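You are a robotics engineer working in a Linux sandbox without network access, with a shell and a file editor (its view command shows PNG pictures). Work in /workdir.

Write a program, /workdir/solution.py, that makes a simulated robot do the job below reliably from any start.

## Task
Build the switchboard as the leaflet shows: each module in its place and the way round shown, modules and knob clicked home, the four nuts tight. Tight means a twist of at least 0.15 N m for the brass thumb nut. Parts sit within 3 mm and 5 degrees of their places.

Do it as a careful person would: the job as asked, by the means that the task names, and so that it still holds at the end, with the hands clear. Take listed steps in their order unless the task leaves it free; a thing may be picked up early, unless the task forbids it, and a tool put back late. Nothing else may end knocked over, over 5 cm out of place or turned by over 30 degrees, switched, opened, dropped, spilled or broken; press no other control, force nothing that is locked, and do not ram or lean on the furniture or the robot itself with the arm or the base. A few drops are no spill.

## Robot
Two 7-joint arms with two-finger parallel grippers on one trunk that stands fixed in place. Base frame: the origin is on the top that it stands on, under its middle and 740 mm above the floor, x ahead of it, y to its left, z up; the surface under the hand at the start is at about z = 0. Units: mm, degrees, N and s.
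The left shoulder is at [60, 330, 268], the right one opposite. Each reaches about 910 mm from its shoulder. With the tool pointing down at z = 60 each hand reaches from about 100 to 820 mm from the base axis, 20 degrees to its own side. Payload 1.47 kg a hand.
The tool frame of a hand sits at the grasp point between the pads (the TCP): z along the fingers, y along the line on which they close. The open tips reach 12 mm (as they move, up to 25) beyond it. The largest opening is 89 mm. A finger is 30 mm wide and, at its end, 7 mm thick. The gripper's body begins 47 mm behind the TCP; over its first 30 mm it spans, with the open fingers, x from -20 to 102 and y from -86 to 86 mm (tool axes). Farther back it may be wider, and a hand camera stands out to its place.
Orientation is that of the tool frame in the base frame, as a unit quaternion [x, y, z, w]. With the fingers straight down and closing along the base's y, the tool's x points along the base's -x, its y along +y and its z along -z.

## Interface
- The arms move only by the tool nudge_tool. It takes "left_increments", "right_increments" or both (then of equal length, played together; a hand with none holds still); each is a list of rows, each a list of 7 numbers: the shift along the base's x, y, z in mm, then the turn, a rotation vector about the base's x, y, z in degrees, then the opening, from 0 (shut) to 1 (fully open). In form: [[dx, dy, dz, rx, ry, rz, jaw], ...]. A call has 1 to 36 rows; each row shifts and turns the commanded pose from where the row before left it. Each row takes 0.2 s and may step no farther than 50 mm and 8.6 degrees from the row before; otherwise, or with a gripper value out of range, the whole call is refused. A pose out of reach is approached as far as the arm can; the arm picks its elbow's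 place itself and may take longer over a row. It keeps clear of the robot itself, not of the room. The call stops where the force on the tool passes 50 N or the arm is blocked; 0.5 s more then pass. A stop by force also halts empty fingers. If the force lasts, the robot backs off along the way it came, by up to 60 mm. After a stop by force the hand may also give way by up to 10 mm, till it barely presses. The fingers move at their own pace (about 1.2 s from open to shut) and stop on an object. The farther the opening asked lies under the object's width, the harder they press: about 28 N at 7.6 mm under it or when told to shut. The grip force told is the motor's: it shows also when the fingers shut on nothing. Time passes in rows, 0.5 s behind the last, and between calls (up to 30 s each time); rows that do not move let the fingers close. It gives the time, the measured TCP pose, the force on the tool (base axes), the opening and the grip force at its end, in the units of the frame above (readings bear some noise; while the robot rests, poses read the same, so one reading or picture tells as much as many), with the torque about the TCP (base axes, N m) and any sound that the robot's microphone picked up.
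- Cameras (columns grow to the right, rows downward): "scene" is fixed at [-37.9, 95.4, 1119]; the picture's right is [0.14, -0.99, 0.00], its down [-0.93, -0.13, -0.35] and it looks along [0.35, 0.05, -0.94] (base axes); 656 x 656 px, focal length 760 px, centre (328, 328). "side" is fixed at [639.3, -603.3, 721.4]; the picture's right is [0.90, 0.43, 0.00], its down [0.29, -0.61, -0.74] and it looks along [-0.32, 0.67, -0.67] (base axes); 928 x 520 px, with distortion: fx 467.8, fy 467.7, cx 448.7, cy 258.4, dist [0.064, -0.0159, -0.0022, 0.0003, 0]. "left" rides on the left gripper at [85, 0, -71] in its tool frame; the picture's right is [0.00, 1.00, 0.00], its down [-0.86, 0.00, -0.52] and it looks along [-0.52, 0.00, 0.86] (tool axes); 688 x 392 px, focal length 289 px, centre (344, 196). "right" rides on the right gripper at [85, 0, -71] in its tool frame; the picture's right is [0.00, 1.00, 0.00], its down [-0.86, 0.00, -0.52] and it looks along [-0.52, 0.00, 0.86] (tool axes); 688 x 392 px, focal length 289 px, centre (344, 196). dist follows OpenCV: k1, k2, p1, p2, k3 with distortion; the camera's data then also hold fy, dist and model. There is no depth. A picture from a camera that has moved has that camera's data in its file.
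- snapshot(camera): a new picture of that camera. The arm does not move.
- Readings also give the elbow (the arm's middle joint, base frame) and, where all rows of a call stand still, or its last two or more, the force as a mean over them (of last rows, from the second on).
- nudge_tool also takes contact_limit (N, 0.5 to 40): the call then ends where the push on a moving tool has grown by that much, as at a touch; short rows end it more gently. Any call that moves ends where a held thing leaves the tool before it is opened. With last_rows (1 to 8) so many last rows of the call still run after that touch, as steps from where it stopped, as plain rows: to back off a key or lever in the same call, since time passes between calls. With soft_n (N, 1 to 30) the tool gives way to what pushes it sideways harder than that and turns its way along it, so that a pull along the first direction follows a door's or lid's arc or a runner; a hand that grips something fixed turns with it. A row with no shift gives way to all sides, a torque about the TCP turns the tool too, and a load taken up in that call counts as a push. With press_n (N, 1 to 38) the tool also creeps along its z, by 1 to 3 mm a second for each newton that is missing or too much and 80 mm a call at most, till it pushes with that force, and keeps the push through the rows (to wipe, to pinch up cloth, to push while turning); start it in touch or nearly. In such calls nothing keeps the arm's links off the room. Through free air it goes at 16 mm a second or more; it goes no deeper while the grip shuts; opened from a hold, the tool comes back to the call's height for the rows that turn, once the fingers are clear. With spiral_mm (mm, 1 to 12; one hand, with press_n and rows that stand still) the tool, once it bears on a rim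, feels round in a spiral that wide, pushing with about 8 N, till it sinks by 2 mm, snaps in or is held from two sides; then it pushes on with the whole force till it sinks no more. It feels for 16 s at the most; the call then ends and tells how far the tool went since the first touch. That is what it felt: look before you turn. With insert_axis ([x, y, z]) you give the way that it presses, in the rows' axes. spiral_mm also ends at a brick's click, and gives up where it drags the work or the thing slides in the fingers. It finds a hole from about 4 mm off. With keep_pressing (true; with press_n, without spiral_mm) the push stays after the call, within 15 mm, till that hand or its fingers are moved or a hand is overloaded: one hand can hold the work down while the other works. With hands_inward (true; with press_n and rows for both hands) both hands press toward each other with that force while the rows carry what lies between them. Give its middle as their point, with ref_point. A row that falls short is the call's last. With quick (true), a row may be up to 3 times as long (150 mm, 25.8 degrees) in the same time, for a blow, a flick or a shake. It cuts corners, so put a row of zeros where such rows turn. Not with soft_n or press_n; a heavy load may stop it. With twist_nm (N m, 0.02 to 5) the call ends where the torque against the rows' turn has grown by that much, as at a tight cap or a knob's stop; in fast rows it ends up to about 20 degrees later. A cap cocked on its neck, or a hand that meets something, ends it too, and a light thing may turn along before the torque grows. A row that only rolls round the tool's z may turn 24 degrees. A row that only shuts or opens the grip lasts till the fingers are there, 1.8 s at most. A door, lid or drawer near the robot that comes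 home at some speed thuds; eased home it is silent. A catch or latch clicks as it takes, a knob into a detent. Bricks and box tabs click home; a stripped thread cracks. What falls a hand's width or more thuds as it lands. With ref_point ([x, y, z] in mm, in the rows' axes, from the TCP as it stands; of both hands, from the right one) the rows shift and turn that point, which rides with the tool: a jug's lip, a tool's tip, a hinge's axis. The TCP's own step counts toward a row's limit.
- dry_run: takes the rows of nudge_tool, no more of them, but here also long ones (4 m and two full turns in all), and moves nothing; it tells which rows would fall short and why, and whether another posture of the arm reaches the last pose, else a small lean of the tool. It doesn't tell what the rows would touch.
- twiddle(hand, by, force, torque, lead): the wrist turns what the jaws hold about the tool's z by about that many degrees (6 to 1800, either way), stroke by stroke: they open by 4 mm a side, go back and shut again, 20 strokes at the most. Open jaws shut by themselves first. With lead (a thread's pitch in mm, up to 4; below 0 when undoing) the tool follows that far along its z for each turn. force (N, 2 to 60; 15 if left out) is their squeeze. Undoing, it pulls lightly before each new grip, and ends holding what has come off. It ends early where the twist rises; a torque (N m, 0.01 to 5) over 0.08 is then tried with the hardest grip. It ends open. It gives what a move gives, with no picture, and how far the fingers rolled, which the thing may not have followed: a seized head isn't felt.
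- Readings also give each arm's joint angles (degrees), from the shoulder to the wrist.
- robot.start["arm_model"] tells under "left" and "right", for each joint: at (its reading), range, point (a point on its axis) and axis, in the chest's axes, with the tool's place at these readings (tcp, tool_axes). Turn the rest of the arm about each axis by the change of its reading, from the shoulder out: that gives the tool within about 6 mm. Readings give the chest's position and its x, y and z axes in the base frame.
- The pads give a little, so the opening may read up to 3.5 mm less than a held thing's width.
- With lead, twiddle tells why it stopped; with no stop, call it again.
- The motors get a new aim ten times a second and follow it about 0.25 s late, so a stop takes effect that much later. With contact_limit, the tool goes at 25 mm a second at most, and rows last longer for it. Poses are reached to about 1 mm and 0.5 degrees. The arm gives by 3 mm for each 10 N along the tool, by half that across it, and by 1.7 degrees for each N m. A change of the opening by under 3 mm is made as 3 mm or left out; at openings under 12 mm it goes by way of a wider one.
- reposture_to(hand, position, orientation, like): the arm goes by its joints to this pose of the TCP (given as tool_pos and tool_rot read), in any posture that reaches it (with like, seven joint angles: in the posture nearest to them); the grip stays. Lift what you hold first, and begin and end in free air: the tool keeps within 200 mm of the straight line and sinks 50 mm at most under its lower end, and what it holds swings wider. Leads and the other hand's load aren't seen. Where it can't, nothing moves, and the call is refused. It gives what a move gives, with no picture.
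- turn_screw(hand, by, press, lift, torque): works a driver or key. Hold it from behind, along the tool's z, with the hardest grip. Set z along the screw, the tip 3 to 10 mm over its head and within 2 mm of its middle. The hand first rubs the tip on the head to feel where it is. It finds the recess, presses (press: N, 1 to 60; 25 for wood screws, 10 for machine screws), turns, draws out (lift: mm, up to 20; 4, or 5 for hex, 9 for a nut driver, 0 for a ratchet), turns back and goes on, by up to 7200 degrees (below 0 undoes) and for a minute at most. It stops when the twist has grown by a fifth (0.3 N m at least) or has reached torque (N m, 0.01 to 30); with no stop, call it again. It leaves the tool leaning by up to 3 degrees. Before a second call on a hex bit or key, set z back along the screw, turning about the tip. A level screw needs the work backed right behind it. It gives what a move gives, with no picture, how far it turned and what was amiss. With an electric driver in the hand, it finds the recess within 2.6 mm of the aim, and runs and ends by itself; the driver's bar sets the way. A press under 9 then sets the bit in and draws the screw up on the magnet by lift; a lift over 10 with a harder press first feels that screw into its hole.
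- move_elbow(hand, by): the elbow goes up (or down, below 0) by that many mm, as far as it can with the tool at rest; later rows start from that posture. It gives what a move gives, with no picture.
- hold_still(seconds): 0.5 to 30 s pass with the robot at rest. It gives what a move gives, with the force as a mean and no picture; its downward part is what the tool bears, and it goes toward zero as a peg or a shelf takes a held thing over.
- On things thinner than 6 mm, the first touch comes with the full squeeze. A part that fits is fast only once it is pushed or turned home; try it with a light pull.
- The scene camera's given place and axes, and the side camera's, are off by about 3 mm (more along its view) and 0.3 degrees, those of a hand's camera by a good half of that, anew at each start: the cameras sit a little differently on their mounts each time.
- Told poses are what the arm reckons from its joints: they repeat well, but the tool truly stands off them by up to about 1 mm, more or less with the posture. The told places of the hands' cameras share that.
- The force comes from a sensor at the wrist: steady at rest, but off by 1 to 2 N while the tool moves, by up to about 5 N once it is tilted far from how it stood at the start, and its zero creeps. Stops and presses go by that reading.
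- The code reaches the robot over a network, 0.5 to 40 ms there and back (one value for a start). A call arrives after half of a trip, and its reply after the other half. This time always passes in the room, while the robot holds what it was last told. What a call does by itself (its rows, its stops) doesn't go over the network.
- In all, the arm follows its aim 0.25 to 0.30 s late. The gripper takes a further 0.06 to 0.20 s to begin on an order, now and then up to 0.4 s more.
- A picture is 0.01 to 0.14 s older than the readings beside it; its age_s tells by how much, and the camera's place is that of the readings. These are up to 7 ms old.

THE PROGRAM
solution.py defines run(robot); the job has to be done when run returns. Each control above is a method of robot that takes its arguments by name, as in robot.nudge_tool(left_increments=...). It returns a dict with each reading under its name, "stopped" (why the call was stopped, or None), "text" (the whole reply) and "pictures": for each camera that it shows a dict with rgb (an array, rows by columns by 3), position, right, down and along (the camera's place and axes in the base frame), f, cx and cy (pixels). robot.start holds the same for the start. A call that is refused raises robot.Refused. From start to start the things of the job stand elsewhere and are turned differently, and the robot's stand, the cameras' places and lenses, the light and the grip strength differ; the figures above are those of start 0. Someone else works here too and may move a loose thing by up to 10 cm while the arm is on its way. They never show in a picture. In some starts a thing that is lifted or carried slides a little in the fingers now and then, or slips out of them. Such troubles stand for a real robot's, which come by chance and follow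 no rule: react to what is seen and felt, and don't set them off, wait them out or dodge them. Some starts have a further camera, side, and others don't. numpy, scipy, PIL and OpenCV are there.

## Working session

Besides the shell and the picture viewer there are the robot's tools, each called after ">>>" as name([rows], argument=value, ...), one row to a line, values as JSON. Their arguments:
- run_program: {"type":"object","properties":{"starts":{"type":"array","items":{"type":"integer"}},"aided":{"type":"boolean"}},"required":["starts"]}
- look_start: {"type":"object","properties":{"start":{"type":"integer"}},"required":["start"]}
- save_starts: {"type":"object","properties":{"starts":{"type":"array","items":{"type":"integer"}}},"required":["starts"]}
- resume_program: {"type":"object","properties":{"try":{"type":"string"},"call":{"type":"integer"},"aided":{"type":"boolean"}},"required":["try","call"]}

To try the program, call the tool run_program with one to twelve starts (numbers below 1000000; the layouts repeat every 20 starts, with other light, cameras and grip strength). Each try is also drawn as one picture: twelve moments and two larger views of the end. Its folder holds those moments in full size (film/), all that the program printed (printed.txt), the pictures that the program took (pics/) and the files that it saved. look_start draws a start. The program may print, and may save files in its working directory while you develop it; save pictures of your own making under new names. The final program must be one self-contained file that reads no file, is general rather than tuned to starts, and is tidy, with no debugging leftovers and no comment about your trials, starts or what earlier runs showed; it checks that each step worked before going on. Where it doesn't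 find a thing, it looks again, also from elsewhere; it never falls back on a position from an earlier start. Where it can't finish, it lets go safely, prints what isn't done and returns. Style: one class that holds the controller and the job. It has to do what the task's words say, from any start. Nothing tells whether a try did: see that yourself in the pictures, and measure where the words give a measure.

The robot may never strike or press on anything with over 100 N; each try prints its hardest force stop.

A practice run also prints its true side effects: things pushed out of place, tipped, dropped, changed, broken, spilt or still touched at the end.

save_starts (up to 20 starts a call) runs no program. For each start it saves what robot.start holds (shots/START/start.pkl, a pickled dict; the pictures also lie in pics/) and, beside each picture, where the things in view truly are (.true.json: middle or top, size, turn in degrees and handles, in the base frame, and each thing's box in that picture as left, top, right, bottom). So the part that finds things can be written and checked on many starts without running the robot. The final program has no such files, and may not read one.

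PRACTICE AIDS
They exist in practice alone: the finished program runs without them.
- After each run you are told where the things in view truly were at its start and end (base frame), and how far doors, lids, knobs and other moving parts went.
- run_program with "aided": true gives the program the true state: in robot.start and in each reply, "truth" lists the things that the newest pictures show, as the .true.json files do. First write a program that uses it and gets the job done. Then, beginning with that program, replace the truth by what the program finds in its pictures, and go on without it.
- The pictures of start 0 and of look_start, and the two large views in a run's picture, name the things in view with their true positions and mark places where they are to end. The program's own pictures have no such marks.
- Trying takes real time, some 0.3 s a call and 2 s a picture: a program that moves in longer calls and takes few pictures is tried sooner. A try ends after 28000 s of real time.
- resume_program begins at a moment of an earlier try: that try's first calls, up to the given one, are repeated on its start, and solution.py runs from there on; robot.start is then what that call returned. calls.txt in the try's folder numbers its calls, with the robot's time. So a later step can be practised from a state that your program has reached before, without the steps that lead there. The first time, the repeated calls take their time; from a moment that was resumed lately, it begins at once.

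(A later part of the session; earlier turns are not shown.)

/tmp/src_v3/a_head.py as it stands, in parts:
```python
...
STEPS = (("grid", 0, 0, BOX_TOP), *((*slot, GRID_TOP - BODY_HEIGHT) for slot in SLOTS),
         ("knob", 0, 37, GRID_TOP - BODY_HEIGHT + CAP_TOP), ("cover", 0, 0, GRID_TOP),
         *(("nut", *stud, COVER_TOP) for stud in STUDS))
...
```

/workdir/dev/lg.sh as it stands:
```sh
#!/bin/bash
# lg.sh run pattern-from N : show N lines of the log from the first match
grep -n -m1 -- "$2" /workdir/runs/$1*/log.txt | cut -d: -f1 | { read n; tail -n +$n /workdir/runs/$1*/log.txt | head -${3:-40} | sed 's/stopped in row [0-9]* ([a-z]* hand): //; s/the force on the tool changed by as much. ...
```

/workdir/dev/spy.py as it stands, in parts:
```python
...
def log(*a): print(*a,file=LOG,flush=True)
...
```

```bash
cd /workdir; for s in 0 1 3 11 13; do echo "== $s"; grep -n -B4 -A2 -E "stopped in row.*(passed|50 N|blocked)|force on the tool (passed|rose|went)" runs/023_start$s/log.txt | sed 's/stopped in row [0-9]* ([a-z]* hand): //; s/the force on the tool changed by as much.*/TOUCH/; s/ \+$//' | cut -c1-200; done | head -70; cat runs/023_start*/log.txt | grep -o "stopped in row.*\|[a-z ]*left the tool.*" | sed 's/[0-9.]\+/N/g' | cut -c1-150 | sort | uniq -c
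```

```text
== 0
736-  #580 772s nudge l 311.5 314.7 86.9 66.7 0.5 -0.1 F -8.4 -0.3 29.0 T -0.17 0.30 -0.04 w 0.0 g 21.9
737-  #581 773s nudge l 311.5 314.9 86.1 66.7 0.5 -0.2 F -8.7 0.8 31.8 T -0.22 0.31 -0.07 w 0.0 g 22.2
738-  #582 774s nudge l 311.5 314.9 85.8 66.7 0.5 -0.4 F -10.0 1.8 37.7 T -0.22 0.33 -0.07 w 0.0 g 21.6
739-  #583 775s nudge l 311.5 314.9 85.7 66.7 0.5 -0.4 F -10.7 1.7 40.1 T -0.19 0.36 -0.08 w 0.0 g 22.3
740:  #584 776s nudge l 311.0 314.9 85.9 66.8 0.6 -0.4 F -1.7 -0.9 3.1 T 0.12 0.05 -0.02 w 0.0 g 21.9  the force on the tool passed its limit at 55 N (the readings are from after the stop); the comman
741-  #585 776s nudge l 311.4 314.8 85.8 66.7 0.6 -0.4 F -2.6 -0.1 7.0 T 0.06 0.09 -0.04 w 0.0 g 22.3
742-  #586 777s nudge l 311.4 314.8 85.8 66.7 0.6 -0.4 F -4.0 0.2 9.9 T 0.03 0.13 -0.03 w 0.0 g 21.6
--
746-  #590 780s nudge l 311.4 314.9 85.4 66.7 0.8 -0.6 F -10.0 -1.2 29.1 T -0.11 0.35 -0.02 w 0.0 g 21.7
747-  #591 781s nudge l 311.3 315.0 85.4 66.7 0.9 -0.7 F -9.1 -0.4 30.5 T -0.11 0.32 -0.03 w 0.0 g 22.0
748-  #592 782s nudge l 311.3 315.0 85.4 66.7 0.7 -0.8 F -9.4 0.5 34.5 T -0.13 0.35 -0.03 w 0.0 g 22.2
749-  #593 783s nudge l 311.1 314.8 85.2 66.7 0.7 -1.1 F -9.9 1.4 38.3 T -0.12 0.37 -0.03 w 0.0 g 22.2
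750:  #594 783s nudge l 310.1 314.9 82.2 66.7 0.7 -0.8 F -2.4 -0.5 3.2 T 0.10 0.01 0.00 w 0.0 g 16.2  the force on the tool passed its limit at 54 N (the readings are from after the stop); the command
751-  #595 784s nudge l 310.2 314.9 88.7 66.7 0.4 0.3 F -0.4 -0.6 -1.0 T 0.09 -0.04 -0.01 w 0.0 g 15.5
752-  #596 785s nudge l 310.3 314.9 134.7 66.7 0.4 0.3 F 0.1 -0.8 -0.4 T 0.13 0.03 -0.01 w 0.0 g 15.8
--
914-  #728 942s nudge l 377.7 282.5 86.8 66.7 0.3 -0.4 F -8.7 1.8 31.2 T -0.03 0.04 -0.04 w 0.0 g 22.0
915-  #729 943s nudge l 377.6 282.6 86.5 66.7 0.2 -0.5 F -8.6 -0.2 35.2 T -0.04 0.06 -0.01 w 0.0 g 22.3
916-  #730 944s nudge l 377.4 282.7 85.8 66.7 0.2 -0.7 F -8.6 0.4 37.7 T -0.02 0.11 -0.01 w 0.0 g 22.0
917-  #731 944s nudge l 377.4 282.7 85.7 66.7 0.2 -0.7 F -9.9 0.9 40.9 T -0.04 0.14 -0.02 w 0.0 g 22.3
918:  #732 946s nudge l 376.8 282.9 84.9 66.8 0.0 -0.7 F 0.5 -0.2 1.1 T 0.04 0.03 -0.01 w 0.0 g 23.1  the force on the tool passed its limit at 65 N (the readings are from after the stop); the command
919-  #733 946s nudge l 376.6 282.6 89.0 66.8 0.5 0.2 F -0.7 -0.5 -0.5 T 0.08 -0.09 -0.01 w 0.0 g 22.9
920-  #734 947s nudge l 376.3 283.0 112.8 66.8 0.5 0.1 F -0.3 -0.2 -0.5 T 0.04 -0.04 -0.01 w 0.0 g 22.8
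== 1
1042-  #682 1035s nudge l 312.4 104.2 87.0 -141.1 0.0 0.6 F -2.3 3.6 18.0 T 0.10 0.14 0.01 w 0.0 g 22.4
1043-  #683 1036s nudge l 312.4 104.2 86.9 -141.1 -0.0 0.7 F -4.0 3.3 21.3 T 0.10 0.17 0.08 w 0.0 g 21.9
1044-  #684 1037s nudge l 312.6 104.0 85.8 -141.1 -0.0 0.7 F -4.3 3.9 23.9 T 0.09 0.21 0.03 w 0.0 g 22.3
1045-  #685 1037s nudge l 312.6 104.1 85.7 -141.1 0.1 0.9 F -4.5 4.2 27.4 T 0.09 0.23 0.02 w 0.0 g 22.1
1046:  #686 1038s nudge l 312.2 104.1 82.5 -141.1 0.1 0.8 F 0.2 0.8 1.1 T -0.08 0.12 0.00 w 0.0 g 22.7  the force on the tool passed its limit at 50 N (the readings are from after the stop); the comma
1047-  #687 1039s nudge l 311.8 105.0 88.1 -141.1 -0.3 0.6 F 0.9 0.3 -1.1 T -0.08 0.17 0.00 w 0.0 g 23.2
1048-  #688 1040s nudge l 311.9 105.2 133.7 -141.1 -0.3 0.6 F 0.5 0.3 -1.3 T -0.06 0.10 0.00 w 0.0 g 23.0
== 3
820-  #640 831s nudge r 201.0 -16.7 86.8 165.7 0.2 -0.3 F -2.4 -7.6 30.1 T -0.14 0.04 0.00 w 0.0 g 21.0
821-  #641 832s nudge r 201.2 -17.0 86.0 165.7 0.1 -0.4 F -4.3 -6.7 32.5 T -0.13 0.05 -0.02 w 0.0 g 22.0
822-  #642 832s nudge r 201.2 -17.1 86.0 165.7 0.2 -0.5 F -3.0 -7.5 36.1 T -0.15 0.08 0.00 w 0.0 g 22.0
823-  #643 833s nudge r 201.1 -17.1 85.9 165.7 0.2 -0.4 F -4.1 -9.5 41.0 T -0.23 0.08 0.00 w 0.0 g 22.0
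824:  #644 834s nudge r 200.8 -18.5 82.6 165.7 0.1 -0.4 F -0.8 -1.6 3.0 T 0.02 0.02 0.00 w 0.0 g 22.6  the force on the tool passed its limit at 67 N (the readings are from after the stop); the comman
825-  #645 835s nudge r 200.3 -18.4 89.1 165.8 0.1 0.5 F -0.2 -0.1 -0.9 T 0.03 0.01 0.00 w 0.0 g 22.7
826-  #646 836s nudge r 201.0 -17.9 134.7 165.8 0.0 0.3 F -0.6 -0.1 -0.5 T 0.03 -0.05 -0.01 w 0.0 g 22.9
== 11
933-  #732 977s nudge l 381.4 277.0 87.3 78.6 -0.0 -0.3 F -6.4 1.6 20.9 T -0.07 0.06 -0.01 w 0.0 g 22.1
934-  #733 978s nudge l 381.4 277.0 87.2 78.6 -0.0 -0.5 F -6.7 1.8 24.9 T -0.09 0.05 0.00 w 0.0 g 22.4
935-  #734 979s nudge l 381.2 277.1 87.0 78.6 -0.0 -0.5 F -9.1 2.1 29.5 T -0.06 0.15 0.00 w 0.0 g 21.9
936-  #735 979s nudge l 381.4 277.1 86.3 78.6 -0.1 -0.6 F -8.0 2.1 31.5 T -0.08 0.10 -0.01 w 0.0 g 22.0
937:  #736 980s nudge l 379.3 277.4 82.5 78.6 -0.2 -0.7 F -1.9 0.9 3.0 T -0.10 -0.03 -0.02 w 0.0 g 20.3  the force on the tool passed its limit at 50 N (the readings are from after the stop); the comm
938-  #737 981s nudge l 380.5 277.0 88.6 78.6 -0.0 -0.2 F -0.4 0.6 -0.3 T -0.11 -0.06 -0.02 w 0.0 g 20.6
939-  #738 982s nudge l 381.7 276.7 134.5 78.6 -0.1 -0.4 F -0.4 0.8 -0.2 T -0.13 -0.06 -0.02 w 0.0 g 20.2
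== 13
475-  #361 502s nudge l 271.0 223.4 87.1 72.2 -0.0 0.0 F -8.0 4.3 25.2 T -0.07 0.19 -0.02 w 0.0 g 21.8
476-  #362 502s nudge l 270.9 223.5 87.0 72.0 -0.0 -0.2 F -7.3 5.7 28.8 T -0.09 0.17 -0.03 w 0.0 g 22.0
477-  #363 503s nudge l 270.9 223.6 86.8 72.0 0.1 -0.3 F -8.7 4.3 33.2 T -0.13 0.22 -0.02 w 0.0 g 21.7
478-  #364 504s nudge l 270.7 223.7 86.1 72.0 0.0 -0.4 F -7.2 7.2 35.5 T -0.06 0.22 -0.04 w 0.0 g 22.2
479:  #365 505s nudge l 269.4 224.6 82.4 72.2 0.0 -0.3 F -1.0 0.8 3.1 T -0.05 0.02 0.00 w 0.0 g 20.0  the force on the tool passed its limit at 50 N (the readings are from after the stop); the command
480-  #366 506s nudge l 269.7 223.5 88.5 72.0 -0.3 0.2 F -0.3 0.7 -0.6 T -0.10 -0.06 0.00 w 0.0 g 20.5
481-  #367 506s nudge l 269.3 223.0 134.9 72.0 -0.3 0.1 F 0.0 1.1 -0.2 T -0.17 -0.01 0.00 w 0.0 g 20.5
      6  the held thing left the tool; the commanded pose is now the measured one  
      4 stopped in row N (left hand): it sank and bears again, or is held from two sides; the commanded pose is now the measured one  
    190 stopped in row N (left hand): the force on the tool changed by as much as was asked; the commanded pose now lies on the row's line, as far along as th
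      6 stopped in row N (left hand): the force on the tool passed its limit at N N (the readings are from after the stop); the commanded pose is now the meas
      3 stopped in row N (left hand): the held thing left the tool; the commanded pose is now the measured one  
      2 stopped in row N (left hand): the held thing left the tool; the commanded pose is now the measured one snap 
      2 stopped in row N (right hand): it sank and bears again, or is held from two sides; the commanded pose is now the measured one  
    182 stopped in row N (right hand): the force on the tool changed by as much as was asked; the commanded pose now lies on the row's line, as far along as t
      1 stopped in row N (right hand): the force on the tool passed its limit at N N (the readings are from after the stop); the commanded pose is now the mea
      5 stopped in row N (right hand): the held thing left the tool; the commanded pose is now the measured one  
      1 stopped in row N (right hand): the held thing left the tool; the commanded pose is now the measured one snap 
```

```bash
cd /workdir; cat > dev/press.py <<'E'
import sys,re,glob,numpy as np
from sol import STEPS
rows={}
for f in sorted(glob.glob(f'/workdir/runs/{sys.argv[1]}_start*/log.txt')):
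    txt=open(f).read()
    for blk in txt.split('\nSTEP ')[1:]:
        n,kind=blk.split()[:2]
        if kind in('grid','cover','nut') or ' fit from' not in blk: continue
        L=[l for l in blk.split('\n') if ' F ' in l]
        sn=[i for i,l in enumerate(L) if 'snap' in l.split(' g ')[1]]
        def g(l):
            p=[float(x) for x in l.split(' F ')[0].split()[-6:]]; F=[float(x) for x in l.split(' F ')[1].split()[:3]]; a=np.radians(p[3])
            return p,np.array([F[0]*np.cos(a)+F[1]*np.sin(a),-F[0]*np.sin(a)+F[1]*np.cos(a),F[2]]),float(l.split(' w ')[1].split()[0])
        if not sn: continue
        p,F,w=g(L[sn[0]-1]); q=g(L[sn[0]])[0]
        held=[g(l) for l in L[:sn[0]] if abs(g(l)[2]-44.8)<2.5 and g(l)[0][2]<110 and float(l.split(' g ')[1].split()[0])>15][-1:]
        rows.setdefault((int(n),kind),[]).append(f"{F[2]:.0f}({F[0]:.0f},{F[1]:.0f}){'!' if 'passed' in ' '.join(L) else ''}{'H' if w>40 else ''}")
for k in sorted(rows): print(k,STEPS[k[0]][1:3],' '.join(rows[k]))
E
cd dev; python3 press.py 023
```

```text
(1, 'charger') (0, -37) 30(-1,9) 22(3,-6) 16(1,4) 26(2,8) 28(3,8) 32(-6,8) 26(-1,9) 24(8,-1)
(2, 'fan') (0, 37) 20(7,-0) 16(2,-4) 17(-0,4) 17(4,-0) 19(3,4) 21(-4,4) 12(1,3) 21(7,-2)
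(3, 'socket') (-45, -37) 26(0,8) 17(3,-5) 30(3,9) 28(9,-2) 23(3,5) 27(-5,7) 26(-1,-9) 25(9,-1)
(4, 'socket') (45, -37) 12(-1,3) 31(2,-8) 22(-1,-7) 31(-1,10) 31(6,-5) 24(4,4) 32(-2,9) 16(4,2)
(5, 'lamp') (-56.25, 37) 21(6,-0) 14(3,-4) 12(2,0) 20(5,0) 15(2,2) 22(3,-1) 20(-5,-2) 15(-3,-2)
(6, 'breaker') (-78.75, 37) 18(-2,-3) 11(0,-0) 18(2,4) 26(2,7) 20(3,1) 15(1,1) 17(1,2) 18(-2,-3)
(7, 'rocker') (-33.75, 37) 27(0,-9) 22(2,-4) 37(5,9) 36(5,9)! 23(3,4) 13(-3,2) 26(2,6) 16(-2,-1)
(8, 'rocker') (33.75, 37) 19(5,-0) 13(1,-4) 32(-1,11) 21(6,0) 33(2,9) 20(-5,3) 30(-0,8) 17(-3,-2)
(9, 'rocker') (56.25, 37) 23(6,-0) 21(1,-5) 22(-6,-1) 20(5,-1) 23(3,-5) 18(-3,2) 16(5,-1)
(10, 'rocker') (78.75, 37) 38(-3,10)! 27(1,-6)! 25(7,-1) 12(3,-0) 16(2,-2) 30(8,3) 19(6,-3)
(11, 'rocker') (-78.75, -37) 28(2,9) 19(3,-3) 35(4,9) 30(2,6) 20(4,3) 32(-5,7) 25(7,-2)
(12, 'rocker') (78.75, -37) 41(-3,9)! 17(0,-3) 32(0,8)! 31(-0,8) 41(2,10)! 26(-6,4) 19(-4,-3)
(13, 'knob') (0, 37) 18(-5,3) 19(-4,-5) 26(8,2) 22(-7,3) 22(0,-5) 34(-9,6) 19(-5,5)
```

```bash
cd /workdir; dev/lg.sh 023_start13 '#335 ' 36 125 | sed -E 's/ nudge//; s/ g [0-9.]+//'
```

```text
  #335 473s l 513.4 299.0 43.9 -76.7 0.2 0.3 F 0.2 0.6 -0.4 T -0.08 0.02 0.01 w 58.1 {'contact_limit': 6}
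  #336 475s l 513.2 298.7 44.1 -76.8 0.1 0.2 F -0.2 0.4 -0.4 T -0.06 -0.01 0.01 w 44.8
  #337 476s l 512.6 298.6 124.3 -76.7 0.1 0.2 F -0.1 0.5 -0.3 T -0.08 -0.02 0.00 w 44.8
  #338 481s repos l 267.0 218.0 123.9 72.6 0.1 -0.1 F 0.5 0.3 -0.3 T -0.04 0.06 0.00 w 44.8
  #339 snapshot
    7 at 315.0 240.6 0.0 72.0 -0.0 0.0 q 0.57 m 0.93 from 235 err 1.0 1.6 -0.8 yaw -180.0 tilt 0
    grip -1.8 -0.5 -0.2 0.3 1.0 -0.0 part z -1.8 -0.5 44.2 err 1.0 1.8 -0.4 yaw -0.4 tilt 0
  #340 482s l 268.6 217.2 124.0 72.1 -0.9 0.3 F -0.1 0.5 0.0 T -0.07 -0.02 0.01 w 44.8
  #341 485s l 268.9 217.1 85.4 72.1 -0.9 0.2 F 0.6 -0.1 1.0 T -0.07 -0.02 0.01 w 44.8 {'contact_limit': 3.5} TOU
  #342 486s l 269.0 217.0 85.3 72.2 -0.9 0.2 F -0.6 0.4 3.2 T -0.04 0.00 0.00 w 44.8
  #343 486s l 269.1 217.0 84.9 72.2 -0.9 0.2 F -1.2 0.7 4.9 T 0.00 0.01 0.02 w 44.8
  #344 487s l 269.0 217.1 84.4 72.2 -0.8 0.3 F -1.8 -0.5 7.1 T -0.07 0.07 0.02 w 44.8
  #345 488s l 268.9 216.9 83.9 72.2 -1.0 0.2 F -0.8 1.7 8.5 T -0.01 -0.03 0.02 w 44.8
  #346 489s l 268.9 216.9 83.3 72.2 -1.0 0.2 F -1.7 2.6 11.3 T 0.05 -0.01 0.03 w 44.8
  #347 489s l 269.0 216.9 79.0 72.2 -1.0 0.2 F 0.9 2.1 6.2 T -0.05 -0.04 0.03 w 44.8
  #348 490s l 268.9 217.1 78.9 72.2 -0.9 0.3 F 0.5 1.1 1.2 T -0.05 -0.04 0.00 w 44.8
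  #349 491s l 268.9 217.1 78.9 72.2 -0.9 0.3 F -0.1 0.1 0.0 T -0.03 -0.03 0.01 w 54.0
  #350 492s l 268.4 217.4 102.4 72.2 -0.9 0.2 F -0.4 0.7 -0.5 T -0.10 -0.07 0.01 w 54.0
  #351 493s l 268.5 217.3 102.5 72.2 -0.9 0.3 F -0.1 0.6 -0.1 T -0.09 -0.01 0.00 w 0.0
  #352 494s l 269.5 223.8 101.6 72.0 -0.2 0.1 F 0.0 0.5 -0.1 T -0.08 -0.01 0.01 w 0.0
  #353 496s l 269.8 224.1 89.5 72.0 -0.2 0.1 F -0.1 0.3 -0.3 T -0.05 -0.02 0.01 w 0.0 {'contact_limit': 3} TOUCH
  #354 496s l 270.0 223.7 88.8 72.0 -0.2 0.1 F 0.1 0.1 0.1 T -0.06 -0.05 0.00 w 0.0
  #355 497s l 270.3 223.6 88.7 72.0 -0.2 0.1 F 0.0 0.5 2.0 T -0.07 -0.06 0.00 w 0.0
  #356 498s l 271.0 223.4 88.5 72.0 -0.2 0.1 F -0.7 1.3 4.5 T -0.07 -0.01 0.00 w 0.0
  #357 499s l 271.0 223.6 88.4 72.0 -0.1 0.1 F -3.3 0.3 9.9 T -0.11 0.06 -0.01 w 0.0
  #358 499s l 271.0 223.4 88.2 72.0 -0.2 0.1 F -2.7 2.8 12.0 T -0.06 -0.01 -0.02 w 0.0
  #359 500s l 271.0 223.6 87.7 72.0 -0.2 0.1 F -4.5 4.1 16.6 T 0.00 0.09 -0.03 w 0.0
  #360 501s l 271.2 223.6 87.2 72.2 -0.1 -0.1 F -6.2 3.7 21.1 T -0.09 0.13 -0.02 w 0.0
  #361 502s l 271.0 223.4 87.1 72.2 -0.0 0.0 F -8.0 4.3 25.2 T -0.07 0.19 -0.02 w 0.0
  #362 502s l 270.9 223.5 87.0 72.0 -0.0 -0.2 F -7.3 5.7 28.8 T -0.09 0.17 -0.03 w 0.0
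  #363 503s l 270.9 223.6 86.8 72.0 0.1 -0.3 F -8.7 4.3 33.2 T -0.13 0.22 -0.02 w 0.0
  #364 504s l 270.7 223.7 86.1 72.0 0.0 -0.4 F -7.2 7.2 35.5 T -0.06 0.22 -0.04 w 0.0
  #365 505s l 269.4 224.6 82.4 72.2 0.0 -0.3 F -1.0 0.8 3.1 T -0.05 0.02 0.00 w 0.0  the force on the tool passe
  #366 506s l 269.7 223.5 88.5 72.0 -0.3 0.2 F -0.3 0.7 -0.6 T -0.10 -0.06 0.00 w 0.0
  #367 506s l 269.3 223.0 134.9 72.0 -0.3 0.1 F 0.0 1.1 -0.2 T -0.17 -0.01 0.00 w 0.0
STEP 8 rocker after call 367 cpu 36
```

```bash
cd /workdir; cat > dev/lg.sh <<'E'
#!/bin/bash
# lg.sh run pattern-from N : show N lines of the log from the first match
grep -n -m1 -- "$2" /workdir/runs/$1/log.txt | cut -d: -f1 | { read n; tail -n +$n /workdir/runs/$1/log.txt | head -${3:-40} | sed -E "s/stopped in row [0-9]* \([a-z]* hand\): //; s/the force on the tool changed by as much.*/TOUCH/; s/; the commanded pose is now the measured one//; s/ nudge//; s/ T [-0-9. ]+ w / w /; s/\{'contact_limit': ([0-9.]+)\}/cl\1/; s/ +$//; s/-0\.0/0/g; s/\.0\b//g" | cut -c1-${4:-150}; }
E
dev/lg.sh 023_start0 'STEP 15 nut after call 786' 12; echo ...; dev/lg.sh 023_start0 'STEP 15 nut after call 813' 50; grep -B6 "nut slipped" runs/023_start1/log.txt | grep -v "    [a-z0-9]* at" | cut -c1-170
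```

```text
STEP 15 nut after call 786 cpu 63
  move right cost 1.11 fit from 412 81 36 179 -0 0 to 205 149 87 -143 -0 0
  #787 1020s r 310.9 223.9 135 -113.1 0 -0.3 F 0.2 0 -0.1 w 34.8 g 0.1
  #788 1022s repos r 411.9 80.1 116.1 178.7 0.1 -0.3 F -0.3 0.6 -0.2 w 34.8 g 0
  #789 snapshot
    15 at 310.8 223.4 0 66.8 0 0 q 0.59 m 0.64 from 302 err 0.8 0.4 -0.8 yaw 179.8 tilt 0
    nut at 503.2 115.6 0 158.2 0 0 q 0.52 m 0.72 from 191 no truth
    nut at 411.8 81.1 0 178.5 0 0 q 0.47 m 0.86 from 207 no truth
    nut at 438.4 157.1 0 -10.1 0 0 q 0.58 m 0.87 from 212 no truth
  #790 1024s r 412.3 81.5 76 178.4 0 0 F -0.3 0.2 -0.1 w 34.8 g 0.1
  #791 1026s r 412 81.1 36.3 178.4 -0.1 0 F -0.2 0.4 0.1 w 34.8 g 0.1 cl6
  #792 1027s r 412.1 81.1 36.4 178.4 0 -0.1 F -0.1 0.5 0.2 w 22.1 g 27.7
...
STEP 15 nut after call 813 cpu 67
  move right cost 1.11 fit from 439 156 36 -11 -0 0 to 205 150 87 -143 -0 0
  #814 1065s r 438.2 155.9 115.6 -10.4 -0.1 0 F 0.2 0.2 -0.2 w 34.8 g 0
  #815 snapshot
    nut at 440.3 156.3 0 -10.5 0 0 q 0.55 m 0.59 from 206 no truth
  #816 1066s r 440 156.4 75.9 -10.6 -0.1 0 F 0.1 0.4 0.7 w 34.8 g 0
  #817 1068s r 440 156.7 35.7 -10.6 -0.1 0 F 0.2 0.4 0 w 34.8 g 0.1 cl6
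  #818 1069s r 439.9 155.6 35.7 -10.6 -0.1 0 F 0.3 0 0.1 w 22.1 g 27.2
  #819 1070s r 439.3 156.3 115.6 -10.4 -0.1 0 F 0.2 0.5 0 w 0 g 19.7  the held thing left the tool
SETBACK RuntimeError('the nut slipped out of the fingers')
STEP 15 nut after call 819 cpu 67
  #820 1076s repos r 343.3 156.4 175.3 -179.8 31 0.3 F 0.2 0.1 0.1 w 0 g 23.2
  #821 snapshot
    15 at 311.5 223.8 0 66.6 0 0 q 0.66 m 0.89 from 297 err 1.5 0.8 -0.8 yaw 179.6 tilt 0
    nut at 504 115.2 0 157.7 0 0 q 0.64 m 0.91 from 309 no truth
    nut at 451.4 -59.6 0 -32.9 0 0 q 0.71 m 0.79 from 362 no truth
    nut at 443.5 111.4 0 -19.1 0 0 q 0.57 m 0.81 from 291 no truth
  move right cost 1.11 fit from 443 111 36 -19 -0 0 to 205 150 87 -143 -0 0
  #822 1078s r 343.3 156.4 175.2 -179.8 31 0.3 F 0.1 0 0 w 34.8 g 0
  #823 1083s repos r 443.4 111.3 116.2 -19.1 0 0.2 F 0 0 0.2 w 34.8 g 0
  #824 snapshot
    nut at 503.4 114.6 0 158.6 0 0 q 0.60 m 0.60 from 235 no truth
    nut at 450.8 -58.9 0 -32.3 0 0 q 0.65 m 0.60 from 286 no truth
SETBACK RuntimeError("the nut wasn't seen where it lay")
STEP 15 nut after call 824 cpu 69
  #825 1088s repos r 375.7 179.4 175.5 134.9 31.2 -0.3 F 0.2 0.1 0.3 w 34.8 g 0.2
  #826 snapshot
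    15 at 311.6 224 0 66.7 0 0 q 0.61 m 0.86 from 303 err 1.6 1 -0.8 yaw 179.7 tilt 0
    nut at 504.2 115.2 0 158.3 0 0 q 0.63 m 0.93 from 301 no truth
    nut at 442.5 112.8 0 -170.9 0 0 q 0.65 m 0.88 from 287 no truth
  move right cost 1.11 fit from 442 113 36 -171 -0 0 to 206 150 87 -143 -0 0
  #827 1092s repos r 442.2 112.6 116.1 -170.8 0 0.1 F -0.1 0.1 0.1 w 34.8 g 0.1
  #828 snapshot
    15 at 311 223.8 0 66.8 0 0 q 0.59 m 0.63 from 302 err 1 0.8 -0.8 yaw 179.8 tilt 0
    nut at 504 115.2 0 159.4 0 0 q 0.48 m 0.88 from 189 no truth
    nut at 450.9 -59.2 0 -32.2 0 0 q 0.66 m 0.61 from 275 no truth
    nut at 443.8 111.3 0 -170.8 0 0 q 0.40 m 0.61 from 206 no truth
  #829 1093s r 444.1 110.9 76.2 -170.8 0 0.2 F -0.2 0.2 0.4 w 34.8 g 0.1
  #830 1096s r 443.7 111.7 35.9 -170.8 0 0.2 F -0.1 0 0 w 34.8 g 0.1 cl6
  #831 1097s r 443.8 111.7 36.3 -170.8 0 0.2 F -0.3 0.2 0.4 w 14.4 g 27.4
  #832 1098s r 443.8 111.7 36.3 -170.8 0 0.2 F -0.2 0 0.3 w 35.2 g 0.1
SETBACK RuntimeError("the fingers didn't close on the nut")
  #833 1100s r 443.6 111.4 136 -170.8 0 0.2 F -0.1 0 -0.1 w 35.2 g 0
STEP 15 nut after call 833 cpu 70
  move right cost 1.11 fit from 444 111 36 -141 -0 0 to 205 149 87 -143 -0 0
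  #834 1101s repos r 443.8 110.9 115.5 -140.5 -0.2 0.2 F 0.3 0.2 0.3 w 35.2 g 0
  #835 snapshot
    15 at 310.9 223.6 0 66.9 0 0 q 0.56 m 0.65 from 279 err 0.9 0.6 -0.8 yaw 179.9 tilt 0
    nut at 503.6 115.1 0 159.5 0 0 q 0.59 m 0.85 from 193 no truth
    nut at 443.5 112.3 0 -171 0 0 q 0.52 m 0.67 from 205 no truth
  #66 113s nudge l 435.0 221.0 75.3 166.6 -0.0 0.0 F 0.0 -0.4 0.0 T 0.05 -0.01 0.00 w 34.8 g 0.0    
  #67 116s nudge l 434.4 220.9 35.8 166.6 -0.0 0.0 F -0.3 -0.1 0.3 T 0.02 -0.05 -0.02 w 34.8 g 0.1 {'contact_limit': 6}   
  #68 117s nudge l 434.4 220.9 35.8 166.6 -0.0 0.0 F -0.2 -0.1 0.4 T 0.02 -0.04 -0.01 w 22.0 g 27.8    
  #69 118s nudge l 433.8 220.4 116.2 166.6 0.0 0.1 F 0.0 -0.1 -0.1 T 0.02 0.00 -0.01 w 22.0 g 28.2    
  #70 120s repos l 400.2 22.8 116.3 150.3 -0.3 -0.5 F -0.3 -0.1 0.0 T 0.01 -0.03 -0.02 w 0.0 g 22.5  stopped (left hand): the held thing left the tool; the commanded pose
SETBACK RuntimeError('the nut slipped out of the fingers')
--
  #953 1504s nudge r 445.2 -111.8 75.9 -154.3 0.2 0.1 F -1.4 0.3 0.0 T -0.04 -0.23 0.01 w 34.8 g 0.1    
  #954 1506s nudge r 445.3 -111.4 36.3 -154.3 0.2 0.1 F -1.5 0.1 -0.1 T -0.01 -0.23 0.01 w 34.8 g 0.0 {'contact_limit': 6}   
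  #955 1508s nudge r 445.1 -111.5 36.1 -154.7 0.2 0.1 F -1.4 0.2 -0.3 T -0.03 -0.23 0.01 w 21.6 g 28.2    
  #956 1509s nudge r 444.6 -111.6 116.5 -154.6 0.1 0.0 F -1.4 0.5 -0.8 T -0.06 -0.23 0.00 w 21.6 g 28.2    
  #957 1511s repos r 241.3 157.8 116.9 -141.5 -0.0 0.5 F -2.5 0.8 -0.2 T -0.09 -0.34 0.00 w 0.0 g 23.3  stopped (right hand): the held thing left the tool; the commanded 
SETBACK RuntimeError('the nut slipped out of the fingers')
```

```bash
cd /workdir; dev/lg.sh 023_start3 'STEP 14 cover after call 681' 13; dev/lg.sh 023_start9 "STEP 14 cover after call 6[12][4-9]" 48 130| grep -v "    [a-z]* at"; cd dev; python3 rp.py 023_start0:828 023_start3:$(grep -B3 -m1 "cover doesn't sit" ../runs/023_start3/log.txt | grep snapshot | tr -dc 0-9) 023_start9:$(grep -B6 -m1 "cover wasn't seen" ../runs/023_start9/log.txt | grep snapshot | tr -dc 0-9) 023_start0:821
```

```text
STEP 14 cover after call 681 cpu 63
  move right cost 4.81 put from 220 -415 34 90 -22 0 to 271 -416 34 90 -22 0
  #682 878s repos l 306 373.5 450.5 -169.8 0.1 0.1 F 0.5 -0.3 0.2 w 0 g 22.8
  #683 880s r 210.4 -530.2 450.2 127 0.3 0 F -0.1 0 -0.9 w 43.5 g 0
  #684 882s repos r 220 -415.1 114.1 90.7 -22.1 0 F 0.1 0 -0.6 w 43.5 g 0.1
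  #685 snapshot
    cover at 219.9 -378.8 14 90.5 0 0 q 0.93 m 0.97 from 195 err -1.1 0.2 -0.5 yaw -179.5 tilt 0
  #686 883s r 220 -414.5 74.3 90.7 -22.2 0 F -0.3 -0.2 -0.4 w 43.5 g 0.1
  #687 886s r 220 -414.7 35 90.7 -22.1 0 F -0.6 -0.3 -0.4 w 43.5 g 0.1 cl6
  #688 887s r 219.9 -414.7 35 90.7 -22.1 0 F -1.3 0.1 0.8 w 27.5 g 28
  #689 888s r 220.5 -415 115.1 90.6 -21.9 -0.2 F 0.8 -0.3 -2.2 w 27.5 g 27.6
  #690 889s repos r 271.7 -415.7 114.6 90.1 -22 0.1 F -0.4 -0.3 -1.8 w 27.5 g 28.1
  #691 snapshot
STEP 14 cover after call 616 cpu 48
  #617 797s repos l 266.5 470.2 449.9 -145.8 -0.1 0.3 F 0.4 -0.3 -0.2 w 44.4 g 0
  #618 800s repos r 276.7 -191.1 175.1 90.4 31.2 0.3 F -0.6 0 0.6 w 0 g 22.8
  #619 snapshot
  #620 812s repos r 276.4 -383.9 175.6 -90.1 31 -0.2 F -0.6 0.5 -0.5 w 0 g 23.1
  #621 snapshot
  #622 823s repos r 277.5 -191.5 115.2 90 31 0 F -0.7 0 0.8 w 0 g 22.6
  #623 snapshot
  #624 832s repos r 277.3 -384.3 115.3 -90 31 -0.2 F -0.5 0.5 -0.2 w 0 g 22.1
  #625 snapshot
    gone rocker 261.2 -246.7 9
  move left cost 1.51 fit from 277 -259 39 90 -0 -0 to 242 -21 71 -106 -0 0
  #626 841s repos r 209.8 -530.4 449.9 126.7 0.2 -0.2 F -0.7 0 0.1 w 0 g 22.9
  #627 844s repos l 277.3 -257.7 119.7 89.7 -0.2 0.1 F 0.1 -0.2 -0.1 w 44.4 g 0.1
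  #628 snapshot
  #629 846s l 276.4 -258.8 79.2 89.7 -0.2 0.1 F 0.3 -0.2 0.2 w 44.4 g 0
  #630 848s l 276.7 -258.9 39.5 89.7 -0.2 0.1 F 0.7 -0.3 0.1 w 44.4 g 0 cl6
  #631 850s l 276.7 -258.8 39.4 89.6 -0.2 0.1 F 0.6 0.3 -0.1 w 27.2 g 27.4
  #632 851s l 275.8 -258.4 119.2 89.7 -0.4 0.2 F 0.3 -0.3 -2 w 27.2 g 27.8
  #633 855s repos l 241.8 -21.1 114.8 -105.8 -0.1 -0.1 F 0.6 -0.2 -1.3 w 27.2 g 27.9
  #634 snapshot
    14 at 250 5.4 0 -105.9 0 0 q 0.56 m 0.57 from 198 err 0 0.4 -0.8 yaw -179.9 tilt 0
    grip 0.1 -0.3 -0.6 0.3 0.4 0 part z 29.1 -0.3 24.6 err -1.6 -1 0.7 yaw -179.9 tilt 0
  #635 856s l 241.8 -22.8 115.3 -105.9 -0.6 0.6 F 0.4 -0.2 -1.5 w 27.2 g 27.7
  #636 859s l 241.9 -23.2 91.2 -106.1 -0.3 0.2 F 0.3 0.2 -0.1 w 27.2 g 27.6 cl6 TOUCH
  #637 859s l 242 -23.2 91.2 -106 -0.3 0.2 F 0.2 -0.5 -1.4 w 27.2 g 27.8
  #638 860s l 242.2 -23.3 90.5 -106 -0.4 0 F 1 -3 -0.9 w 27.2 g 27.9
  #639 861s l 242.4 -23.5 90 -106 -0.5 -0.4 F 0.6 0 3.8 w 27.2 g 27.6
  #640 862s l 242.4 -23.7 88.9 -106 -0.6 -0.6 F 0.3 1.4 5.7 w 27.2 g 27.9
  #641 862s l 242.4 -23.7 88.5 -106 -0.5 -0.5 F 0.3 -0.6 5.8 w 27.2 g 28.1
  #642 863s l 242.3 -23.5 87.7 -105.8 -0.5 -0.5 F -0.3 -0.3 7.7 w 27.6 g 27.5
  #643 864s l 242 -23.7 87.6 -105.7 -0.6 -0.5 F 0.7 -2.6 -2.3 w 27.6 g 27.2
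  #644 880s l 233.8 -24.9 84.8 -103.5 -0.7 0.2 F 3.6 -2.9 -0.5 w 27.6 g 27.7 {'press_n': 9, 'spiral_mm': 3, 'insert_axis': [0, 0, 
  #645 881s l 233.8 -24.9 84.8 -103.4 -0.6 0.2 F 3.9 -2.9 -0.4 w 27.6 g 28.2
  #646 883s l 233.8 -24.8 84.7 -103.5 -0.7 0.3 F 0.6 -0.2 -0.1 w 36 g 0.1
  #647 884s l 231.9 -23.3 107.4 -102.3 -0.4 -0.3 F 0.4 0.1 -0.1 w 36 g 0.1
  #648 885s l 232 -23.5 107.5 -102.3 -0.4 -0.3 F 0.4 -0.2 -0.2 w 0 g 23
  #649 886s l 248.8 7.1 92.9 -102.5 0 -0.4 F 0.8 -0.1 0 w 0 g 22.7
  #650 887s l 248.7 6.1 85.7 -102.5 0.2 -0.4 F 0.5 0 0 w 0 g 22.1 cl3 TOUCH
  #651 905s l 250.8 8.2 75.6 -102.6 0.4 -0.5 F -2.5 3.2 7.8 w 0 g 22.1 {'press_n': 12, 'spiral_mm': 2}
  #652 906s l 251.5 7.8 97.4 -102.5 0.4 -0.4 F 0.4 -0.5 -0.3 w 0 g 22.7
023_start0:828 None 15 [311.5 223.8   0.   66.6  -0.    0. ] q 0.66 m 0.61 shown 0.72 from 302
   -> 15 [311.  223.8   0.   66.8  -0.    0. ] q 0.59 m 0.63 shown 0.72 from 302
the cover doesn't sit in the fingers as it should
023_start3:691 cover 14 [267.9 -73.1   0.  165.4  -0.    0. ] q 0.57 m 0.72 shown 0.36 from 471
   -> 14 [267.  -72.4   0.  165.8  -0.    0. ] q 0.67 m 0.73 shown 0.36 from 472
023_start9:616 None 14 [ 249.7    6.4    0.  -105.8   -0.     0. ] q 0.52 m 0.62 shown 0.26 from 453
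   -> 14 [ 249.3    6.4    0.  -105.4   -0.     0. ] q 0.61 m 0.60 shown 0.26 from 453
023_start0:821 None 15 [311.  223.9   0.   66.7  -0.    0. ] q 0.65 m 0.89 shown 0.65 from 297
   -> 15 [311.5 223.8   0.   66.6  -0.    0. ] q 0.66 m 0.89 shown 0.65 from 297
```

View /workdir/pics/a.png

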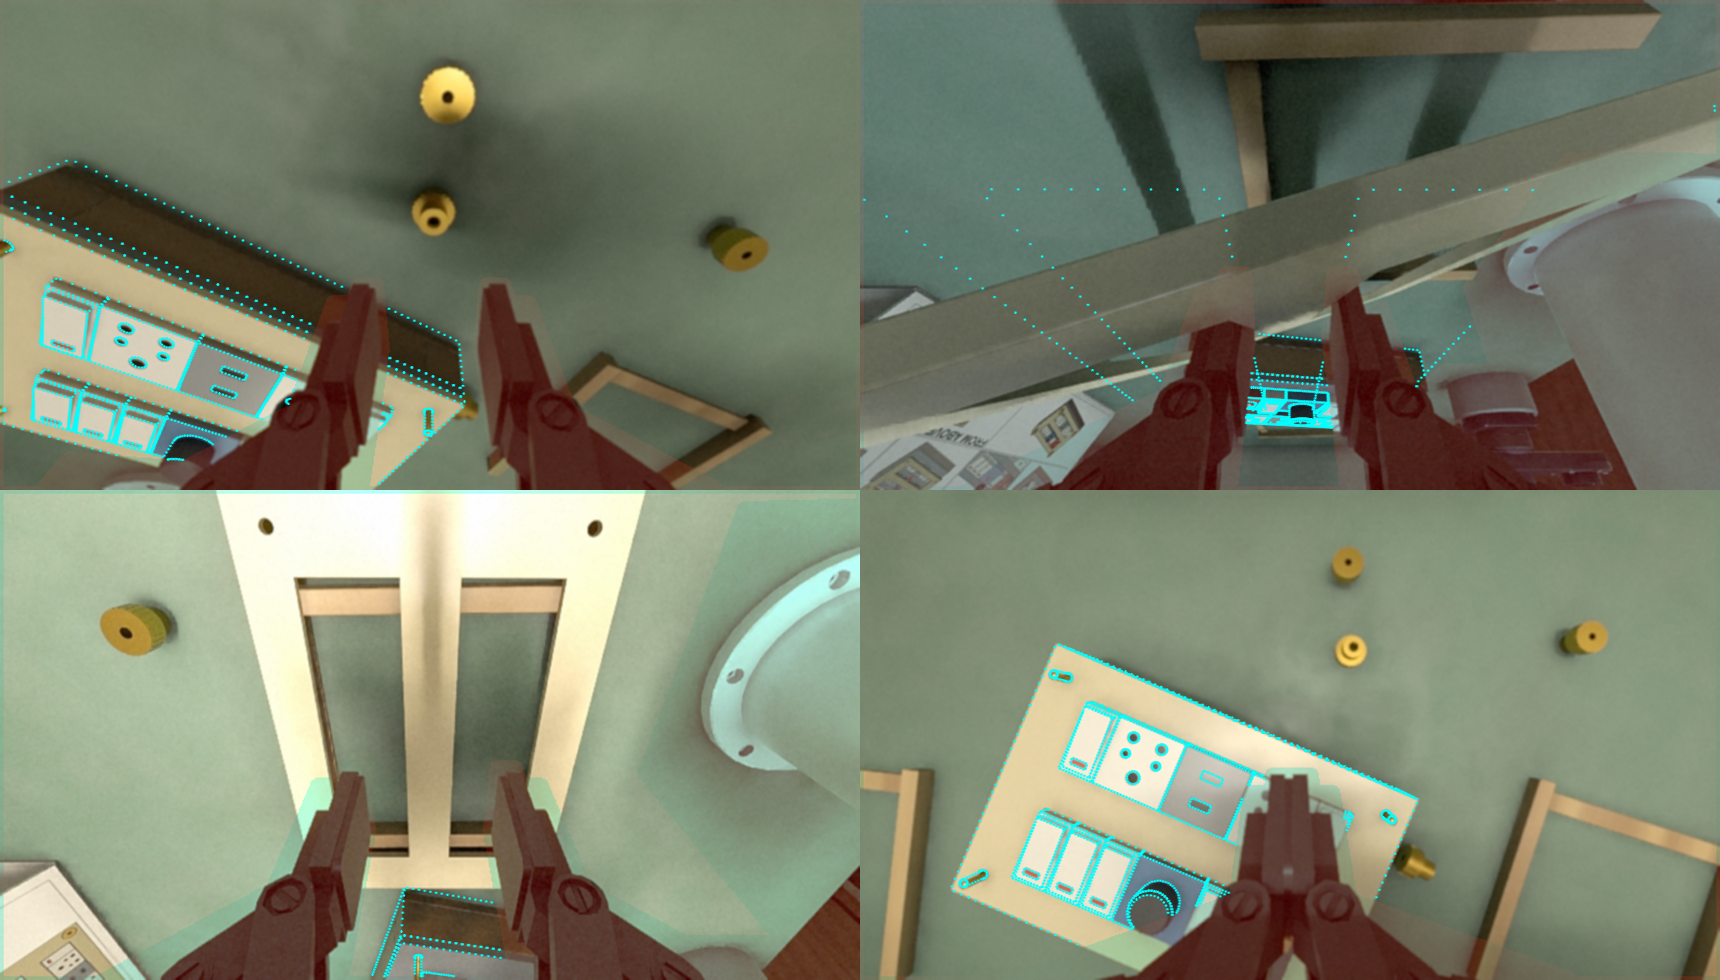

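```bash
cd /workdir; for a in "0 451" "11 478"; do set -- $a; dev/lg.sh 023_start$1 "STEP 9 rocker after call $2" 44 130 | grep -v "    [a-z]* at" | sed -n '7,/SETBACK/p'; done
```

```text
  #456 614s r 538.4 -263.6 44.7 -89.6 0.1 0.2 F -0.4 0.5 0.4 w 44.9 g 26.8
  #457 615s r 538.2 -263.8 124.5 -89.6 0.1 0.2 F -0.3 0.3 -0.3 w 44.9 g 27.7
  #458 617s repos r 298.1 292.6 125 -112.8 0.2 0.1 F -0.9 0.6 0.1 w 44.9 g 27.4
  #459 snapshot
    9 at 310.6 225.1 0 67 0 0 q 0.52 m 0.82 from 246 err 1.6 -0.9 -0.8 yaw 180 tilt 0
    grip -1.3 0.2 -8.1 0.1 -6.6 -0.1 part z -1.3 0.2 36.3 err 0.6 0.1 12.5 yaw 0.2 tilt 1
  #460 618s r 297.4 288.9 116.3 -113.1 6.6 0.1 F -0.6 0.5 0.1 w 44.9 g 27
  #461 snapshot
    9 at 310.7 224.8 0 67 0 0 q 0.56 m 0.90 from 240 err 1.7 -1.2 -0.8 yaw 180 tilt 0
    grip -1.2 0 -8.2 0.1 -6.3 -0.1 part z -1.2 0 36.2 err -0.4 -1.5 12.1 yaw 0 tilt 7
  #462 620s r 297.4 289 116.2 -113.1 6.4 0.1 F -0.5 0.5 0 w 44.9 g 27.5
  #463 622s r 297.4 289.2 93.6 -113.1 6.6 0.1 F -0.6 0.4 0.9 w 44.9 g 27.2 cl3.5 TOUCH
  #464 622s r 297.3 288.7 92.6 -113.1 6.3 0 F -1 -0.3 1.2 w 44.9 g 27.1
  #465 623s r 297 288.5 92.1 -113.1 6.4 0.1 F -1.6 -0.9 2.1 w 44.9 g 27.3
  #466 624s r 297.1 287.7 90.4 -113.1 6.3 0 F -1.6 -2.1 2.5 w 44.9 g 27.4
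  #467 625s r 296.9 287.4 89.9 -113 6.2 0.1 F -2.4 -4 4 w 44.9 g 28
  #468 626s r 296.8 287.3 89.6 -113.1 6.3 0 F -1.5 -1.2 3.6 w 44.9 g 26.9
  #469 626s r 296.8 287.3 89.6 -113.1 6.4 0.1 F -1.9 -2.3 5.6 w 44.9 g 27
  #470 627s r 296.8 287.3 89.5 -113.1 6.4 0.1 F -2.2 -3.1 6.9 w 44.9 g 27.3
  #471 628s r 296.8 287.3 89.2 -113.1 6.4 0.1 F -2.6 -4.1 8.4 w 44.9 g 27.4
  #472 629s r 296.6 287.5 88.6 -113.1 6.5 0.2 F -2.6 -3.1 9.6 w 44.9 g 26.7
  #473 629s r 296.5 287.4 88.6 -113.1 6.6 0.1 F -2.1 -4 11.3 w 44.9 g 27.8
  #474 630s r 296.5 287.4 87.7 -113.1 6.6 0.1 F -2.5 -4.6 13 w 44.9 g 27.7
  #475 631s r 296.5 287.3 87.6 -113.1 6.8 0.1 F -3.2 -5.4 16.4 w 44.9 g 27.1
  #476 632s r 296.7 286.6 88.1 -113.1 6.5 0.2 F -0.8 1.9 1.1 w 44.9 g 27.1
  #477 640s r 296.8 282.7 88.1 -113.3 7.9 -0.6 F -0.6 1.7 0.9 w 44.9 g 27.4 {'press_n': 14, 'spiral_mm': 3, 'insert_axis': [0, 0, 
SETBACK RuntimeError("the rocker didn't go into its place")
    9 at 327.8 210.6 0 77.9 0 0 q 0.60 m 0.78 from 318 err -0.2 2.6 -0.8 yaw 179.9 tilt 0
  #483 654s r 481.5 95.5 84.8 90.2 0.2 0 F 0.3 0.1 0.4 w 58 g 0
  #484 657s r 481.5 94.8 44.6 90.2 0.1 0.1 F 0.4 0.1 0.3 w 58 g 0.2 cl6
  #485 659s r 481.5 94.9 44.7 90.2 0.2 0 F 0.4 0.2 0 w 44.8 g 27.5
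  #486 660s r 481.3 94.3 124.3 90.2 0.2 0.1 F 0.3 -0.2 -0.2 w 44.8 g 27.3
  #487 664s repos r 303.3 273.3 124.7 -101.9 -0.2 0 F 0.4 0.3 -0.2 w 44.8 g 27.2
  #488 snapshot
    9 at 329 210.3 0 78.1 0 0 q 0.51 m 0.81 from 246 err 1 2.3 -0.8 yaw -179.9 tilt 0
    grip -5.8 -0.1 -0.9 -0.1 -3.9 0.1 part z -5.8 -0.1 43.6 err -1.8 -6.4 1.1 yaw -0.1 tilt 0
  #489 665s r 304.6 276 124.3 -101.5 4 -0.3 F 0.3 0 -0.2 w 44.8 g 27.4
  #490 668s r 304.6 275.6 90.7 -101.5 3.9 -0.2 F 0.2 0.2 0.8 w 44.8 g 27.3 cl3.5 TOUCH
  #491 668s r 304.6 275.6 90.6 -101.5 3.9 -0.2 F -0.4 -0.5 2.5 w 44.8 g 27.2
  #492 669s r 304.5 275.6 90.6 -101.5 3.9 -0.1 F -0.7 -1.6 4.2 w 44.8 g 27.7
  #493 670s r 304.5 275.7 90.6 -101.5 3.9 -0.1 F -0.9 -2.2 5.5 w 44.8 g 27.1
  #494 670s r 304.5 275.7 90.6 -101.6 3.9 -0.1 F -1.8 -4.1 8.5 w 44.8 g 27.3
  #495 671s r 304.5 275.6 90.6 -101.6 4.2 0 F -2.2 -3.8 10.5 w 44.8 g 27.3
  #496 672s r 304.5 275.7 90.6 -101.6 4.2 0 F -2.7 -5.4 13.4 w 44.8 g 27.4
  #497 673s r 304.5 275.8 90.6 -101.5 4.3 0 F -1 -4.8 14 w 44.8 g 27.3
  #498 674s r 304.6 275.9 90.6 -101.5 4.3 0 F 0.2 -0.2 0.5 w 44.8 g 27.2
  #499 691s r 302.5 273.7 88.5 -101.1 4.8 0.4 F 1.4 -2.6 8.6 w 44.8 g 27.3 {'press_n': 14, 'spiral_mm': 3, 'insert_axis': [0, 0, -
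SETBACK RuntimeError("the rocker didn't go into its place")
```

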